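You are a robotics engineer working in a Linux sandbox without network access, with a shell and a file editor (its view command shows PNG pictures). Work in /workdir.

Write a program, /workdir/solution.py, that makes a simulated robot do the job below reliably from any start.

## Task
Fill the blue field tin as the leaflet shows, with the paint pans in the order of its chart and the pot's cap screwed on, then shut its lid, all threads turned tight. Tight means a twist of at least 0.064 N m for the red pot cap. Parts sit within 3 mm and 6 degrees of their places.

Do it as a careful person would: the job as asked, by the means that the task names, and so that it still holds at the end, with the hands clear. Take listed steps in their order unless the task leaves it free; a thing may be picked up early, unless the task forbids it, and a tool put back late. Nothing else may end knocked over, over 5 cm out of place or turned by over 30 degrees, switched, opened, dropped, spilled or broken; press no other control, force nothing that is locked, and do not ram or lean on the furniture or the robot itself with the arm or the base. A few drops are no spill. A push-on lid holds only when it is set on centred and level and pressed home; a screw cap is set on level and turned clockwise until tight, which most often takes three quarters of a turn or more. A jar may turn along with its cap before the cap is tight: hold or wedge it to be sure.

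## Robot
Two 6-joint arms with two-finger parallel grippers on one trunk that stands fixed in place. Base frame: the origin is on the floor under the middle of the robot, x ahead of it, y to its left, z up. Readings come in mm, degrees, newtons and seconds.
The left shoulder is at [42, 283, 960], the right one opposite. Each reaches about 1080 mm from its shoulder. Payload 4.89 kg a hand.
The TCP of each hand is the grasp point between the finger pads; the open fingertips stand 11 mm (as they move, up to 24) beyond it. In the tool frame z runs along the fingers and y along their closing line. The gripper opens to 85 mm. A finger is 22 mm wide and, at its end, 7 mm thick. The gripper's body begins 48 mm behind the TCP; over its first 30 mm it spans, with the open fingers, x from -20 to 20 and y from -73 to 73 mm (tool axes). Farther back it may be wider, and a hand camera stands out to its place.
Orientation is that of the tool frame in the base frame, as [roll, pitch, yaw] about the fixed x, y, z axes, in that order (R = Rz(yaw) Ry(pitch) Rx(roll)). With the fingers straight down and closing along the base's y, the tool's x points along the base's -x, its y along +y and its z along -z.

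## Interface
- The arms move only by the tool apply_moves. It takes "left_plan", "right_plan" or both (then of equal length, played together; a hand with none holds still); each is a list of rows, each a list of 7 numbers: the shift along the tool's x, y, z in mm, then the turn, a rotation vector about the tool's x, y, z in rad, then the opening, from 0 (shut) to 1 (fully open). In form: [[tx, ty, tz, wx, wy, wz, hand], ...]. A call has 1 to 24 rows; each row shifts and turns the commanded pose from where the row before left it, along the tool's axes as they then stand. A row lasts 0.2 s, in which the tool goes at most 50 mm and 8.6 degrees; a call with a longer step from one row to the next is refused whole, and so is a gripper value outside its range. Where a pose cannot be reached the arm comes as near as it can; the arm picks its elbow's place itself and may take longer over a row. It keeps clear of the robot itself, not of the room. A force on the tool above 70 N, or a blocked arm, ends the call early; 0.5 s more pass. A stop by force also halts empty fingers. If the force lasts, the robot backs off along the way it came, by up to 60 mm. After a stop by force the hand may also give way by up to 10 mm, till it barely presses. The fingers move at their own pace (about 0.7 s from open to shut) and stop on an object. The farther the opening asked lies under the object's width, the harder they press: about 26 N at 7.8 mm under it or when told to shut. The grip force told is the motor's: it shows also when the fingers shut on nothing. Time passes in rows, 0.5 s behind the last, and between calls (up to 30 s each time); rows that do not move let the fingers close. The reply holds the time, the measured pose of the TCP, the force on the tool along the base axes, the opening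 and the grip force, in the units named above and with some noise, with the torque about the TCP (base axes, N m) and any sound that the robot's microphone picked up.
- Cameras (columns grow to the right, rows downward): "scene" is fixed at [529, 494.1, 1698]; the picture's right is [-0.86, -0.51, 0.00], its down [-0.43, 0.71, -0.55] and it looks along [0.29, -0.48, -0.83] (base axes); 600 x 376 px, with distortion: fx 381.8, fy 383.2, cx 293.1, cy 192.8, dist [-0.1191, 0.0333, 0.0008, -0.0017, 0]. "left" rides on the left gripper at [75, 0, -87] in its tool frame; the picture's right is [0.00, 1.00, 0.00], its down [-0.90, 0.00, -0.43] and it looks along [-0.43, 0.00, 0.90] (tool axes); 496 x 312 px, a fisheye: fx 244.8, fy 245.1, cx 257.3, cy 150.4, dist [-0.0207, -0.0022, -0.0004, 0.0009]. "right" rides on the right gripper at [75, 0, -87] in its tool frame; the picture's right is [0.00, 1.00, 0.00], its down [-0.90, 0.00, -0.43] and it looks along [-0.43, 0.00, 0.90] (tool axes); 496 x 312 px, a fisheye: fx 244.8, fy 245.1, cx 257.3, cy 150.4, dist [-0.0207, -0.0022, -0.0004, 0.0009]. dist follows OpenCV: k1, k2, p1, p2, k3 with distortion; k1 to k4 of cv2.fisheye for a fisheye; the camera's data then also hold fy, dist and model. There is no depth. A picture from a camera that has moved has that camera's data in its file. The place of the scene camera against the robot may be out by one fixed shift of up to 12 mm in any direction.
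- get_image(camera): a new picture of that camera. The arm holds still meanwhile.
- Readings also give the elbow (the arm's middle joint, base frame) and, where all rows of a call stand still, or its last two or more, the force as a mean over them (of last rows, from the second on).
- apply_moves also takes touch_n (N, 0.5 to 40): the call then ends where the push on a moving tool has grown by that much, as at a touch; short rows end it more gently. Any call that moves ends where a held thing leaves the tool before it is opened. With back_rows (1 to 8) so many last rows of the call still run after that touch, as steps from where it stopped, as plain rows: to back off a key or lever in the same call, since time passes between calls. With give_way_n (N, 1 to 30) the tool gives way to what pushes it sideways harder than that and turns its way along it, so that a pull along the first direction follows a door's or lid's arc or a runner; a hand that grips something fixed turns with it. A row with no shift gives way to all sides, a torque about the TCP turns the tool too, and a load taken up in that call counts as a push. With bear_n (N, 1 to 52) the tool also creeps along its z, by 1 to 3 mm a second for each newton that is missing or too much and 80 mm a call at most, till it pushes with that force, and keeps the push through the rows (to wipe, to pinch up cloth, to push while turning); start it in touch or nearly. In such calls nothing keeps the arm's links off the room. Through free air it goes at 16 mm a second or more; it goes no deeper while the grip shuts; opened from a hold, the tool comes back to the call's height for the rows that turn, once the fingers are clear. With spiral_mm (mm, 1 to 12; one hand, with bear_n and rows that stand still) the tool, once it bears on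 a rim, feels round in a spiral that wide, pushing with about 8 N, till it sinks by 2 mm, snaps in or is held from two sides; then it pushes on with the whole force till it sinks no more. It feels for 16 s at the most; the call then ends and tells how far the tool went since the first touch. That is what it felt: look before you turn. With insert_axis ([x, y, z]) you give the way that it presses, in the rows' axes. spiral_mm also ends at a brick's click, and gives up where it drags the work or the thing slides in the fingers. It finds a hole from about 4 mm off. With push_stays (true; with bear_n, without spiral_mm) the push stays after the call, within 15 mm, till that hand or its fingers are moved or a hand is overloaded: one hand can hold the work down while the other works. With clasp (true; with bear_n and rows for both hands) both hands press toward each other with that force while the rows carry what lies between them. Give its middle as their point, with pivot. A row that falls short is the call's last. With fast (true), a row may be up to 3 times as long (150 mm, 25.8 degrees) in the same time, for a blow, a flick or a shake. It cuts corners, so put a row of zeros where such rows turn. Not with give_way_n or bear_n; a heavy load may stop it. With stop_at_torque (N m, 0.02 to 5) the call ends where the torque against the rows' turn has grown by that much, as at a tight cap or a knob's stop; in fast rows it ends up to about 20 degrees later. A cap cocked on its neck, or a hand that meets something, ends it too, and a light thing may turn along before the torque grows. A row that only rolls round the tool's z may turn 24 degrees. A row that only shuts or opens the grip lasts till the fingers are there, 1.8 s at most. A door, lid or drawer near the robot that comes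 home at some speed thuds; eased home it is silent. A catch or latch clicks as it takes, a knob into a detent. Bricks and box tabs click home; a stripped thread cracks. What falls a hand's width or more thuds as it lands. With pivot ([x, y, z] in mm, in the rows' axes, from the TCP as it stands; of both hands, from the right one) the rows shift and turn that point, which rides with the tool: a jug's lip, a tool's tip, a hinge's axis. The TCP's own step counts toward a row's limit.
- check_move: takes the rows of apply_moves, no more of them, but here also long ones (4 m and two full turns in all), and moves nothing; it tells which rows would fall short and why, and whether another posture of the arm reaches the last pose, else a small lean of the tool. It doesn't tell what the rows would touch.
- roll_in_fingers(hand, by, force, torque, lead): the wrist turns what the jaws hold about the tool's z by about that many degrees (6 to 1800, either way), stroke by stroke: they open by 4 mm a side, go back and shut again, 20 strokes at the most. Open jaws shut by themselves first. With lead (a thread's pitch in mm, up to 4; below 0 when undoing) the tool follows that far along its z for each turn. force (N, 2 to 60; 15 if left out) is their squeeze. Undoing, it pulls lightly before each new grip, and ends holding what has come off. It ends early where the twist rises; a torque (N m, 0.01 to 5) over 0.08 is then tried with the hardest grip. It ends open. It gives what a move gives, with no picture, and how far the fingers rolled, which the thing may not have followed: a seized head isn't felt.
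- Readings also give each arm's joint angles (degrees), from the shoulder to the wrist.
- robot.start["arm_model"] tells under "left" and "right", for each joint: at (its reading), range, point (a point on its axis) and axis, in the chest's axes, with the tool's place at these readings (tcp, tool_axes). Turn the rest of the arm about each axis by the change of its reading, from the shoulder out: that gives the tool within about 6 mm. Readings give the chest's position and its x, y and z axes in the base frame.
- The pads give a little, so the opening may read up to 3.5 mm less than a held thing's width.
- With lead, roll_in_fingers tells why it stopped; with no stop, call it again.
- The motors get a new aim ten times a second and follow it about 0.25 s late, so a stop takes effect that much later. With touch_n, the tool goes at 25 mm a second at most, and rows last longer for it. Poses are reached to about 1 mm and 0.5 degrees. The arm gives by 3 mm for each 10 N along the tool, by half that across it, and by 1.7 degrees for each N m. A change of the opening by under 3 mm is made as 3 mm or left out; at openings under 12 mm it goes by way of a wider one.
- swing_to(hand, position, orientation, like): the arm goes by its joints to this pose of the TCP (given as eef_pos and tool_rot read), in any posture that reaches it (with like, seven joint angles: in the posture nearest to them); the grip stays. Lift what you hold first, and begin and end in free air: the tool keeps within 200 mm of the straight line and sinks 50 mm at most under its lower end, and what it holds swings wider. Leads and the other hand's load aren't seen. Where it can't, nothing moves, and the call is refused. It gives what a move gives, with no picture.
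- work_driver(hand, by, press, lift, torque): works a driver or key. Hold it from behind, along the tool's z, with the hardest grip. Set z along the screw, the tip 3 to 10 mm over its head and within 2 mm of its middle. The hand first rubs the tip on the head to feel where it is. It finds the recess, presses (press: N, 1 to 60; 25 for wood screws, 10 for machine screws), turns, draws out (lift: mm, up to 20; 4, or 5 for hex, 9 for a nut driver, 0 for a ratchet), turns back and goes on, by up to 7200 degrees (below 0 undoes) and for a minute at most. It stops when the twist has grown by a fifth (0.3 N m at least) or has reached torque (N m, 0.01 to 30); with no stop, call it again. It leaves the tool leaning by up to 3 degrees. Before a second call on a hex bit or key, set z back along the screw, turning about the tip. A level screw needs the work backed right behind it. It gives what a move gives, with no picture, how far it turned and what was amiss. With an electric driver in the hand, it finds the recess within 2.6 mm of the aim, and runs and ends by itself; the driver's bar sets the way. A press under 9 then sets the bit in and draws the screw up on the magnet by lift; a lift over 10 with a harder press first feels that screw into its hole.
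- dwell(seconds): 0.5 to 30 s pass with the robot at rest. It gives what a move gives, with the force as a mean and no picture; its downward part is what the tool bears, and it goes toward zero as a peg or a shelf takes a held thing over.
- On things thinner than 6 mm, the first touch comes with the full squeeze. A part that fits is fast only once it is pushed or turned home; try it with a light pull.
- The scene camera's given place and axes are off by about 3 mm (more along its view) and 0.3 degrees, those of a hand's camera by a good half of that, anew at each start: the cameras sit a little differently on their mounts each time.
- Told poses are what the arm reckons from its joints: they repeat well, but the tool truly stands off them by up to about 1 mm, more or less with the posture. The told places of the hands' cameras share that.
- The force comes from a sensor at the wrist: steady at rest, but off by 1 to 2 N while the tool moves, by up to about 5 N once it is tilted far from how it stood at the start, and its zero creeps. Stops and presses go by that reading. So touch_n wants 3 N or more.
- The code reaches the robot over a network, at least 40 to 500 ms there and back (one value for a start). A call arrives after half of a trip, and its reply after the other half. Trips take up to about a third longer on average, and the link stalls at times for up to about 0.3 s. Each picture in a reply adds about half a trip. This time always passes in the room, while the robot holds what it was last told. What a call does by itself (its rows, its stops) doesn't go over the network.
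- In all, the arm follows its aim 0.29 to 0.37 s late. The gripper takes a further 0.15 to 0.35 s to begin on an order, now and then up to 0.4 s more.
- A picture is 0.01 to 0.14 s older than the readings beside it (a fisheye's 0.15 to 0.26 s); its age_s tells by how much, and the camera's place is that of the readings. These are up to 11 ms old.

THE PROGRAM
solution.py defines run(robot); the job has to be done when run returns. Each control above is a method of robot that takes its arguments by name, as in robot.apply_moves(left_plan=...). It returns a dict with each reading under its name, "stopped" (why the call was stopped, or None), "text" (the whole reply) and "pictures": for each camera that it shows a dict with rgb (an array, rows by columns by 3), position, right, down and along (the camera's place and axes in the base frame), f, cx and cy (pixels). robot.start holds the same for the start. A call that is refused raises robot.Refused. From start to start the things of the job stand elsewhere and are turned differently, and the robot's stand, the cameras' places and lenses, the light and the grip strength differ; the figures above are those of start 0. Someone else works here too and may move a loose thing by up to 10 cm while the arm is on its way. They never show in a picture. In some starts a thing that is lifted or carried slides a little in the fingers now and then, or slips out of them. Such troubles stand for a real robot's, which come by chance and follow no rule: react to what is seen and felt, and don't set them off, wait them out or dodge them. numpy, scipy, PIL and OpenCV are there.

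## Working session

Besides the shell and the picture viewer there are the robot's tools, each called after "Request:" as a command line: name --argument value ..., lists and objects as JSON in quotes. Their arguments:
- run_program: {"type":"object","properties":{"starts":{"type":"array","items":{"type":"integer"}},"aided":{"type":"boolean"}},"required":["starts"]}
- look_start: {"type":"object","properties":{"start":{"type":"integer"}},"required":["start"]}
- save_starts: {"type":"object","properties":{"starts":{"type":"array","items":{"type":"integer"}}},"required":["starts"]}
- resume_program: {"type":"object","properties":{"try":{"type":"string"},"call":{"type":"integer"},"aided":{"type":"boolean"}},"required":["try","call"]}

Start 0 reads:
clock: 0.0
left_eef_pos: [512.8, 225.9, 1034.3]
left_tool_rot: [180.0, -0.1, 179.9]
left_contact_force: [0.0, 0.0, 0.0]
left_ft_torque: [0.0, 0.0, 0.0]
left_grip_width: 85.2
left_grasp_force: 0.0
left_joint angles: [7.4, -0.3, 0.0, 106.3, 106.0, 90.0, 7.3]
left_elbow: [56.9, 413.2, 1385.0]
right_eef_pos: [400.6, -603.0, 1002.9]
right_tool_rot: [-179.9, 0.0, -180.0]
right_contact_force: [0.0, 0.0, 0.0]
right_ft_torque: [0.0, 0.0, 0.0]
right_grip_width: 85.2
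right_grasp_force: 0.0
right_joint angles: [-48.5, -14.8, 0.0, 123.5, 108.8, 90.0, -48.5]
right_elbow: [-7.0, -334.1, 1370.9]
chest position: [0.0, 0.1, 959.9]
chest axes: [[1.0, -0.0002, 0.0], [0.0002, 1.0, 0.0], [0.0, 0.0, 1.0]]
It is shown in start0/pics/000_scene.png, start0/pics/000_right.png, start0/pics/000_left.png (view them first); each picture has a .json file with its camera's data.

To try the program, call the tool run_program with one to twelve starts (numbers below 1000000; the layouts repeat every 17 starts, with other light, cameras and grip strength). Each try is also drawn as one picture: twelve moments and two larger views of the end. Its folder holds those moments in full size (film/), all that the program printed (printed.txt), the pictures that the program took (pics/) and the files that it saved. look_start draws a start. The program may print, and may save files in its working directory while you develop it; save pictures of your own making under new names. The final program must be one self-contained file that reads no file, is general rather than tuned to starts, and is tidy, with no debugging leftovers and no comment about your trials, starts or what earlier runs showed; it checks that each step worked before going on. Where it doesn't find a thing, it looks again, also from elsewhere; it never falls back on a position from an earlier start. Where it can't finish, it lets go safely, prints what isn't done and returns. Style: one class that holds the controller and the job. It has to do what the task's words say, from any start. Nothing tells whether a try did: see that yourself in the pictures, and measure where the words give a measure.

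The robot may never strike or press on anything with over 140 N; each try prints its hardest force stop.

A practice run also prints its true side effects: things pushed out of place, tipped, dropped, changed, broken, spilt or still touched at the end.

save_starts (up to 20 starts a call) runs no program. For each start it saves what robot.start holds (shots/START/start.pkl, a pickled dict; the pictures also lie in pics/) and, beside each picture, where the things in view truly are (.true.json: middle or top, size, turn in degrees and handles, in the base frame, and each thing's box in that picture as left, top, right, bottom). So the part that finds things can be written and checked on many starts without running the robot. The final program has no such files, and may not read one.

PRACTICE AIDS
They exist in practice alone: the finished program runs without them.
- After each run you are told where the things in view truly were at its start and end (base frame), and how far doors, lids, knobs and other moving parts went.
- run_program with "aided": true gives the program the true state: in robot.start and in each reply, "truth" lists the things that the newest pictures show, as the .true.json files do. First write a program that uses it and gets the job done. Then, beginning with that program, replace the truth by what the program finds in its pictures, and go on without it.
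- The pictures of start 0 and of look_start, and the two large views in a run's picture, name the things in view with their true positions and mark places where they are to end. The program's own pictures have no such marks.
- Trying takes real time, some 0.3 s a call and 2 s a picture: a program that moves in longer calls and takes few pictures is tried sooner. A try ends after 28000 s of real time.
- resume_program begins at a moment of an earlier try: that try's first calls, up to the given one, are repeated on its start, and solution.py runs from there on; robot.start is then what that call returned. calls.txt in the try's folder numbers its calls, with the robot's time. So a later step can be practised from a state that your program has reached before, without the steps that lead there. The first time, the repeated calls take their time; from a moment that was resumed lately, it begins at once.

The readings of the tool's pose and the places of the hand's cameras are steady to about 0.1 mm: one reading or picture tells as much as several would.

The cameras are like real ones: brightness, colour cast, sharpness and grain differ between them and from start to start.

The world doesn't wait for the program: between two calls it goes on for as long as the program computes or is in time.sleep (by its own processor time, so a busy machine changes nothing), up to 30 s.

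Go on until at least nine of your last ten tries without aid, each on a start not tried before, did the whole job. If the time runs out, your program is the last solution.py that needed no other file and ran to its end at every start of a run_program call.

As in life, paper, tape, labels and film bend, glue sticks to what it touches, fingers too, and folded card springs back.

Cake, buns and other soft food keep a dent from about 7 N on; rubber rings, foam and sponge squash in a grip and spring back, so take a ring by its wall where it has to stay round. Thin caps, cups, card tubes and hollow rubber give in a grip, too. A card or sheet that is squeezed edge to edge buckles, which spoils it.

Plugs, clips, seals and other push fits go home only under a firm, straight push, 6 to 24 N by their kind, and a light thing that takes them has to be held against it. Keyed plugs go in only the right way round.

```bash
cd /workdir; ls -laR . | head -50; cat start0/pics/*.json; nproc; python3 -c "import cv2, scipy, numpy; print(cv2.__version__, scipy.__version__, numpy.__version__)"; python3 --version
```

```text
.:
total 16
drwxr-xr-x  4 agent agent 4096 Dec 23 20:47 .
drwxr-xr-x 22 root  root  4096 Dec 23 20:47 ..
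drwxr-xr-x  2 agent agent 4096 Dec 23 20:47 pics
drwxr-xr-x  3 agent agent 4096 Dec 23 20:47 start0

./pics:
total 8
drwxr-xr-x 2 agent agent 4096 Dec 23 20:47 .
drwxr-xr-x 4 agent agent 4096 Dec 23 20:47 ..

./start0:
total 12
drwxr-xr-x 3 agent agent 4096 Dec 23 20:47 .
drwxr-xr-x 4 agent agent 4096 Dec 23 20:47 ..
drwxr-xr-x 2 agent agent 4096 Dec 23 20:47 pics

./start0/pics:
total 800
drwxr-xr-x 2 agent agent   4096 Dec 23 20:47 .
drwxr-xr-x 3 agent agent   4096 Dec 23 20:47 ..
-rw-r--r-- 1 agent agent    272 Jan  1  1970 000_left.json
-rw-r--r-- 1 agent agent 210183 Jan  1  1970 000_left.png
-rw-r--r-- 1 agent agent    273 Jan  1  1970 000_right.json
-rw-r--r-- 1 agent agent 208165 Jan  1  1970 000_right.png
-rw-r--r-- 1 agent agent    275 Jan  1  1970 000_scene.json
-rw-r--r-- 1 agent agent 374514 Jan  1  1970 000_scene.png
{"position": [437.8, 225.2, 1122.6], "right": [0.0017, 1.0, 0.0001], "down": [0.9032, -0.0015, 0.4294], "along": [0.4294, -0.0007, -0.9032], "f": 244.8, "cx": 257.3, "cy": 150.4, "fy": 245.1, "dist": [-0.0207, -0.0022, -0.0004, 0.0009], "model": "fisheye", "age_s": 0.234}{"position": [325.8, -603.2, 1091.1], "right": [-0.0003, 1.0, -0.0013], "down": [0.9024, 0.0009, 0.4309], "along": [0.4309, -0.001, -0.9024], "f": 244.8, "cx": 257.3, "cy": 150.4, "fy": 245.1, "dist": [-0.0207, -0.0022, -0.0004, 0.0009], "model": "fisheye", "age_s": 0.242}{"position": [529.0, 494.1, 1698.0], "right": [-0.8578, -0.5139, 0.0], "down": [-0.4276, 0.7136, -0.5549], "along": [0.2852, -0.476, -0.8319], "f": 381.8, "cx": 293.1, "cy": 192.8, "fy": 383.2, "dist": [-0.1191, 0.0333, 0.0008, -0.0017, 0], "model": "radial", "age_s": 0.039}2
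4.12.0 1.16.1 2.3.5
Python 3.13.15
```

View /workdir/start0/pics/000_scene.png

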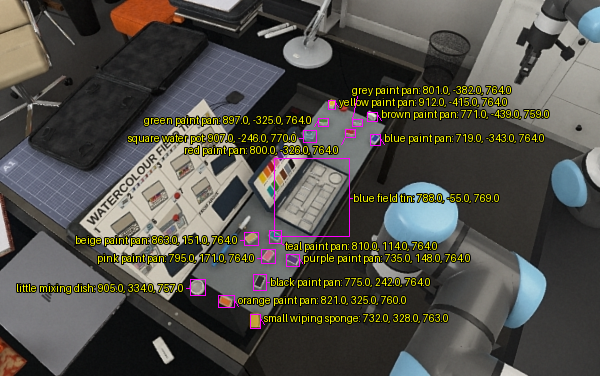

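View /workdir/start0/pics/000_right.png

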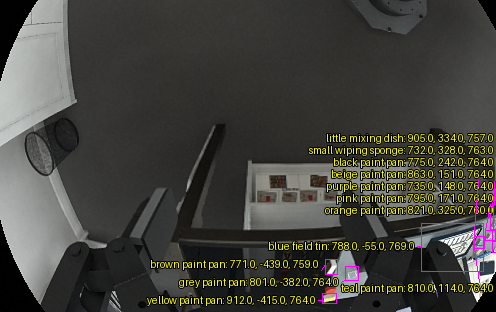

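View /workdir/start0/pics/000_left.png

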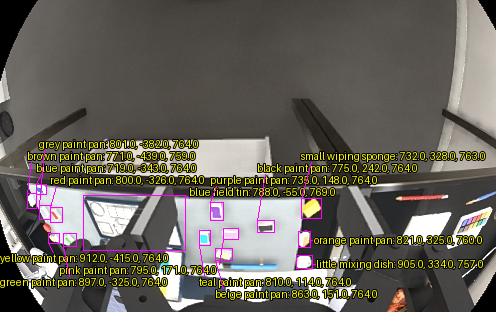

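Request:
save_starts --starts '[0,1,2,3,4,5,6,7,8,9,10,11,12,13,14,15,16]'

```text
shots/0: start.pkl, pics/000_scene.true.json, pics/000_right.true.json, pics/000_left.true.json
shots/1: start.pkl, pics/000_scene.true.json, pics/000_right.true.json, pics/000_left.true.json
shots/2: start.pkl, pics/000_scene.true.json, pics/000_right.true.json, pics/000_left.true.json
shots/3: start.pkl, pics/000_scene.true.json, pics/000_right.true.json, pics/000_left.true.json
shots/4: start.pkl, pics/000_scene.true.json, pics/000_right.true.json, pics/000_left.true.json
shots/5: start.pkl, pics/000_scene.true.json, pics/000_right.true.json, pics/000_left.true.json
shots/6: start.pkl, pics/000_scene.true.json, pics/000_right.true.json, pics/000_left.true.json
shots/7: start.pkl, pics/000_scene.true.json, pics/000_right.true.json, pics/000_left.true.json
shots/8: start.pkl, pics/000_scene.true.json, pics/000_right.true.json, pics/000_left.true.json
shots/9: start.pkl, pics/000_scene.true.json, pics/000_right.true.json, pics/000_left.true.json
shots/10: start.pkl, pics/000_scene.true.json, pics/000_right.true.json, pics/000_left.true.json
shots/11: start.pkl, pics/000_scene.true.json, pics/000_right.true.json, pics/000_left.true.json
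shots/12: start.pkl, pics/000_scene.true.json, pics/000_right.true.json, pics/000_left.true.json
shots/13: start.pkl, pics/000_scene.true.json, pics/000_right.true.json, pics/000_left.true.json
shots/14: start.pkl, pics/000_scene.true.json, pics/000_right.true.json, pics/000_left.true.json
shots/15: start.pkl, pics/000_scene.true.json, pics/000_right.true.json, pics/000_left.true.json
shots/16: start.pkl, pics/000_scene.true.json, pics/000_right.true.json, pics/000_left.true.json
```

```bash
cd /workdir; ls -R shots/0; cat shots/0/pics/000_scene.true.json; python3 -c "
import pickle
d=pickle.load(open('shots/0/start.pkl','rb'))
for k,v in d.items():
    if k!='pictures': print(k, repr(v)[:3000])
print({k:list(v.keys()) for k,v in d['pictures'].items()})
"
```

```text
shots/0:
pics
start.pkl

shots/0/pics:
000_left.json
000_left.png
000_left.true.json
000_right.json
000_right.png
000_right.true.json
000_scene.json
000_scene.png
000_scene.true.json
{"time_s": 0.0, "things": [{"name": "blue field tin", "centre": [788.0, -55.0, 769.0], "size": [232.0, 125.0, 22.0], "yaw": -90.0, "tilt": 0, "foot_top_z": [758.0, 780.0], "box": [274, 158, 349, 236]}, {"name": "yellow paint pan", "centre": [912.0, -415.0, 764.0], "size": [19.0, 30.0, 13.0], "yaw": 11.0, "tilt": 0, "foot_top_z": [758.0, 771.0], "box": [328, 100, 335, 109]}, {"name": "orange paint pan", "centre": [821.0, 325.0, 760.0], "size": [19.0, 30.0, 13.0], "yaw": -84.0, "tilt": 33, "foot_top_z": [749.0, 770.0], "box": [218, 295, 234, 307]}, {"name": "red paint pan", "centre": [800.0, -326.0, 764.0], "size": [19.0, 30.0, 13.0], "yaw": -73.0, "tilt": 0, "foot_top_z": [758.0, 771.0], "box": [345, 129, 355, 137]}, {"name": "pink paint pan", "centre": [795.0, 171.0, 764.0], "size": [19.0, 30.0, 13.0], "yaw": 178.0, "tilt": 0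, "foot_top_z": [758.0, 771.0], "box": [261, 249, 275, 263]}, {"name": "purple paint pan", "centre": [735.0, 148.0, 764.0], "size": [19.0, 30.0, 13.0], "yaw": 93.0, "tilt": 0, "foot_top_z": [758.0, 771.0], "box": [286, 254, 299, 266]}, {"name": "blue paint pan", "centre": [719.0, -343.0, 764.0], "size": [19.0, 30.0, 13.0], "yaw": -8.0, "tilt": 0, "foot_top_z": [758.0, 771.0], "box": [370, 134, 380, 145]}, {"name": "teal paint pan", "centre": [810.0, 114.0, 764.0], "size": [19.0, 30.0, 13.0], "yaw": -93.0, "tilt": 0, "foot_top_z": [758.0, 771.0], "box": [269, 230, 281, 243]}, {"name": "green paint pan", "centre": [897.0, -325.0, 764.0], "size": [19.0, 30.0, 13.0], "yaw": 116.0, "tilt": 0, "foot_top_z": [758.0, 771.0], "box": [318, 118, 328, 126]}, {"name": "beige paint pan", "centre": [863.0, 151.0, 764.0], "size": [19.0, 30.0, 13.0], "yaw": 159.0, "tilt": 0, "foot_top_z": [758.0, 771.0], "box": [244, 232, 258, 245]}, {"name": "brown paint pan", "centre": [771.0, -439.0, 759.0], "size": [19.0, 30.0, 13.0], "yaw": -98.0, "tilt": 90, "foot_top_z": [750.0, 769.0], "box": [367, 112, 377, 121]}, {"name": "grey paint pan", "centre": [801.0, -382.0, 764.0], "size": [19.0, 30.0, 13.0], "yaw": 113.0, "tilt": 0, "foot_top_z": [758.0, 771.0], "box": [352, 119, 362, 126]}, {"name": "black paint pan", "centre": [775.0, 242.0, 764.0], "size": [19.0, 30.0, 13.0], "yaw": -173.0, "tilt": 0, "foot_top_z": [758.0, 771.0], "box": [253, 274, 266, 290]}, {"name": "small wiping sponge", "centre": [732.0, 328.0, 763.0], "size": [22.0, 32.0, 16.0], "yaw": 30.0, "tilt": 16, "foot_top_z": [749.0, 776.0], "box": [250, 314, 260, 328]}, {"name": "little mixing dish", "centre": [905.0, 334.0, 757.0], "size": [36.0, 36.0, 14.0], "yaw": 95.0, "tilt": 0, "foot_top_z": [750.0, 764.0], "box": [190, 279, 205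, 295]}, {"name": "square water pot", "centre": [907.0, -246.0, 770.0], "size": [32.0, 32.0, 24.0], "yaw": -78.0, "tilt": 0, "foot_top_z": [758.0, 782.0], "box": [303, 130, 316, 142]}]}stopped None
text 'clock: 0.0\nleft_eef_pos: [512.8, 225.9, 1034.3]\nleft_tool_rot: [180.0, -0.1, 179.9]\nleft_contact_force: [0.0, 0.0, 0.0]\nleft_ft_torque: [0.0, 0.0, 0.0]\nleft_grip_width: 85.2\nleft_grasp_force: 0.0\nleft_joint angles: [7.4, -0.3, 0.0, 106.3, 106.0, 90.0, 7.3]\nleft_elbow: [56.9, 413.2, 1385.0]\nright_eef_pos: [400.6, -603.0, 1002.9]\nright_tool_rot: [-179.9, 0.0, -180.0]\nright_contact_force: [0.0, 0.0, 0.0]\nright_ft_torque: [0.0, 0.0, 0.0]\nright_grip_width: 85.2\nright_grasp_force: 0.0\nright_joint angles: [-48.5, -14.8, 0.0, 123.5, 108.8, 90.0, -48.5]\nright_elbow: [-7.0, -334.1, 1370.9]\nchest position: [0.0, 0.1, 959.9]\nchest axes: [[1.0, -0.0002, 0.0], [0.0002, 1.0, 0.0], [0.0, 0.0, 1.0]]'
clock 0.0
left_eef_pos [512.8, 225.9, 1034.3]
left_tool_rot [180.0, -0.1, 179.9]
left_contact_force [0.0, 0.0, 0.0]
left_ft_torque [0.0, 0.0, 0.0]
left_grip_width 85.2
left_grasp_force 0.0
left_joint angles [7.4, -0.3, 0.0, 106.3, 106.0, 90.0, 7.3]
left_elbow [56.9, 413.2, 1385.0]
right_eef_pos [400.6, -603.0, 1002.9]
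right_tool_rot [-179.9, 0.0, -180.0]
right_contact_force [0.0, 0.0, 0.0]
right_ft_torque [0.0, 0.0, 0.0]
right_grip_width 85.2
right_grasp_force 0.0
right_joint angles [-48.5, -14.8, 0.0, 123.5, 108.8, 90.0, -48.5]
right_elbow [-7.0, -334.1, 1370.9]
chest position [0.0, 0.1, 959.9]
chest axes [[1.0, -0.0002, 0.0], [0.0002, 1.0, 0.0], [0.0, 0.0, 1.0]]
arm_model {'left': {'at': [7.42, -0.29, 0.0, 106.35, 105.97, 90.04, 7.31], 'range': [[-170.0, 170.0], [-95.0, 112.0], [0.0, 0.0], [2.0, 164.0], [-66.0, 273.0], [-170.0, 170.0], [-175.0, 175.0]], 'point': [[60.0, 420.0, 0.0], [42.2, 283.2, 0.0], [42.2, 283.2, 0.0], [56.9, 413.3, 425.0], [430.5, 364.7, 316.6], [414.1, 238.8, 316.6], [513.1, 225.9, 216.4]], 'axis': [[0.0, 0.0, -1.0], [0.1291, 0.9916, 0.0], [0.0, 0.0, 0.0], [0.1291, 0.9916, 0.0], [-0.1291, -0.9916, 0.0], [0.9916, -0.1291, -0.0014], [0.0014, -0.0008, 1.0]], 'slides': [False, False, False, False, False, False, False], 'tcp': [512.9, 226.0, 74.4], 'tool_axes': [[-1.0, 0.0019, 0.0014], [0.0019, 1.0, 0.0008], [-0.0014, 0.0008, -1.0]]}, 'right': {'at': [-48.48, -14.8, 0.0, 123.54, 108.78, 90.03, -48.48], 'range': [[-170.0, 170.0], [-95.0, 112.0], [0.0, 0.0], [2.0, 164.0], [-66.0, 273.0], [-170.0, 170.0], [-175.0, 175.0]], 'point': [[60.0, -420.0, 0.0], [163.3, -328.5, 0.0], [163.3, -328.5, 0.0], [-6.7, -334.1, 410.9], [239.3, -612.0, 285.0], [334.4, -527.8, 285.0], [400.7, -602.8, 185.1]], 'axis': [[0.0, 0.0, 1.0], [0.7487, 0.6629, 0.0], [0.0, 0.0, 0.0], [0.7487, 0.6629, 0.0], [-0.7487, -0.6629, 0.0], [-0.6629, 0.7487, -0.0008], [0.0002, -0.0009, -1.0]], 'slides': [False, False, False, False, False, False, False], 'tcp': [400.8, -602.9, 43.0], 'tool_axes': [[-1.0, 0.0001, -0.0002], [0.0001, 1.0, -0.0009], [0.0002, -0.0009, -1.0]]}}
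{'scene': ['position', 'right', 'down', 'along', 'f', 'cx', 'cy', 'fy', 'dist', 'model', 'age_s', 'rgb'], 'right': ['position', 'right', 'down', 'along', 'f', 'cx', 'cy', 'fy', 'dist', 'model', 'age_s', 'rgb'], 'left': ['position', 'right', 'down', 'along', 'f', 'cx', 'cy', 'fy', 'dist', 'model', 'age_s', 'rgb']}
```

```bash
cd /workdir; mkdir -p my; cat > my/mont.py <<'E'
import pickle, cv2, numpy as np, json
ims=[]
for s in range(17):
    d=pickle.load(open(f'shots/{s}/start.pkl','rb'))
    ims.append(d['pictures']['scene']['rgb'][:,:,::-1])
    print(s, d['pictures']['scene']['position'], d['left_eef_pos'], d['right_eef_pos'], d['pictures']['scene']['rgb'].shape, d['pictures']['left']['rgb'].shape, d['pictures']['left']['f'])
cv2.imwrite('my/s0.png', cv2.resize(ims[0],None,fx=3,fy=3,interpolation=cv2.INTER_CUBIC))
for k in range(2):
    rows=[np.hstack(ims[k*9+3*i:k*9+3*i+3]+[np.zeros_like(ims[0])]*(3-len(ims[k*9+3*i:k*9+3*i+3]))) for i in range(3)]
    cv2.imwrite(f'my/m{k}.png', np.vstack(rows))
E
python3 my/mont.py
```

```text
0 [ 529.   494.1 1698. ] [512.8, 225.9, 1034.3] [400.6, -603.0, 1002.9] (376, 600, 3) (312, 496, 3) 244.8
1 [ 461.7  969.3 1680.5] [625.2, 296.9, 1051.1] [635.9, -148.4, 1046.2] (376, 600, 3) (312, 496, 3) 244.8
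2 [ 458.4 -119.8 1822.2] [655.9, 306.5, 997.0] [527.6, -188.2, 1057.9] (376, 600, 3) (312, 496, 3) 244.8
3 [ 541.1  786.  1471.3] [491.7, 343.8, 1093.1] [615.3, -122.2, 1066.2] (376, 600, 3) (312, 496, 3) 244.8
4 [ 486.5  140.2 1802.8] [484.4, 281.9, 1096.1] [614.3, -187.5, 1064.8] (376, 600, 3) (312, 496, 3) 244.8
5 [ 336.4  769.  1909. ] [591.1, 392.0, 1056.4] [556.9, -68.0, 1094.5] (376, 600, 3) (312, 496, 3) 244.8
6 [ 549.9  777.4 1468.2] [590.1, 257.6, 1077.4] [530.7, -180.3, 1046.2] (376, 600, 3) (312, 496, 3) 244.8
7 [ 455.5 -841.6 1387.9] [530.0, 181.8, 1033.6] [654.2, -243.0, 1066.3] (376, 600, 3) (312, 496, 3) 244.8
8 [ 425.3  221.7 1776.3] [559.7, 355.7, 1051.8] [650.6, -167.6, 1037.4] (376, 600, 3) (312, 496, 3) 244.8
9 [ 407.9 -750.  1545.8] [631.8, 248.7, 1013.8] [514.0, -223.9, 1061.3] (376, 600, 3) (312, 496, 3) 244.8
10 [ 343.3  198.2 2135.6] [544.0, 135.5, 1039.2] [709.3, -296.8, 1017.9] (376, 600, 3) (312, 496, 3) 244.8
11 [ -84.1 -786.9 2171.2] [707.9, 331.7, 997.7] [556.9, -212.3, 998.8] (376, 600, 3) (312, 496, 3) 244.8
12 [ 591.   800.9 1480.7] [591.6, 453.7, 1093.2] [546.7, -126.9, 1077.7] (376, 600, 3) (312, 496, 3) 244.8
13 [ 422.8  473.  1660.7] [488.1, 275.7, 1098.2] [663.5, -227.1, 1040.1] (376, 600, 3) (312, 496, 3) 244.8
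14 [ 388.8  262.7 1764.4] [692.8, 412.6, 1066.2] [598.3, -143.9, 1039.6] (376, 600, 3) (312, 496, 3) 244.8
15 [ 571.2  714.4 1549.1] [570.1, 305.5, 1050.9] [543.2, -137.7, 1080.6] (376, 600, 3) (312, 496, 3) 244.8
16 [ 345.5   -5.  1806.7] [519.0, 212.1, 1042.2] [708.0, -275.9, 1018.3] (376, 600, 3) (312, 496, 3) 244.8
```

View /workdir/my/s0.png

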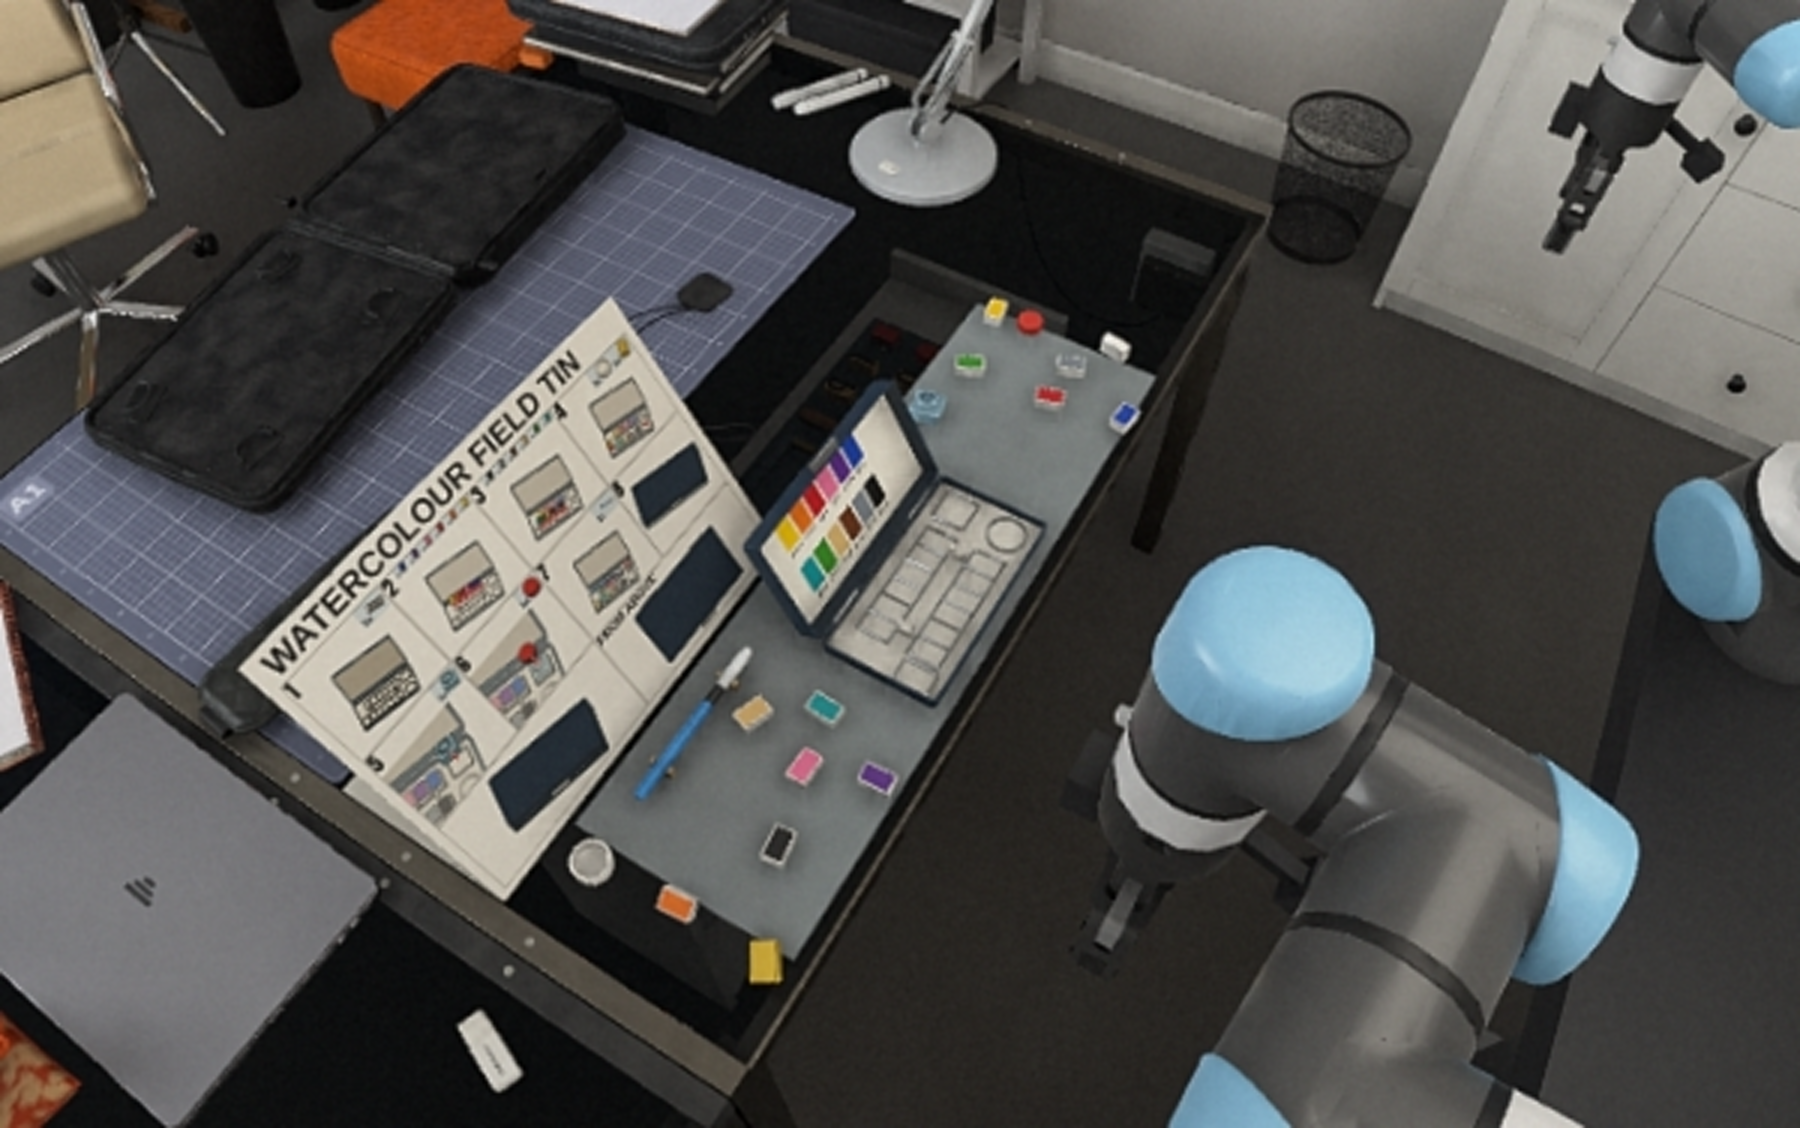

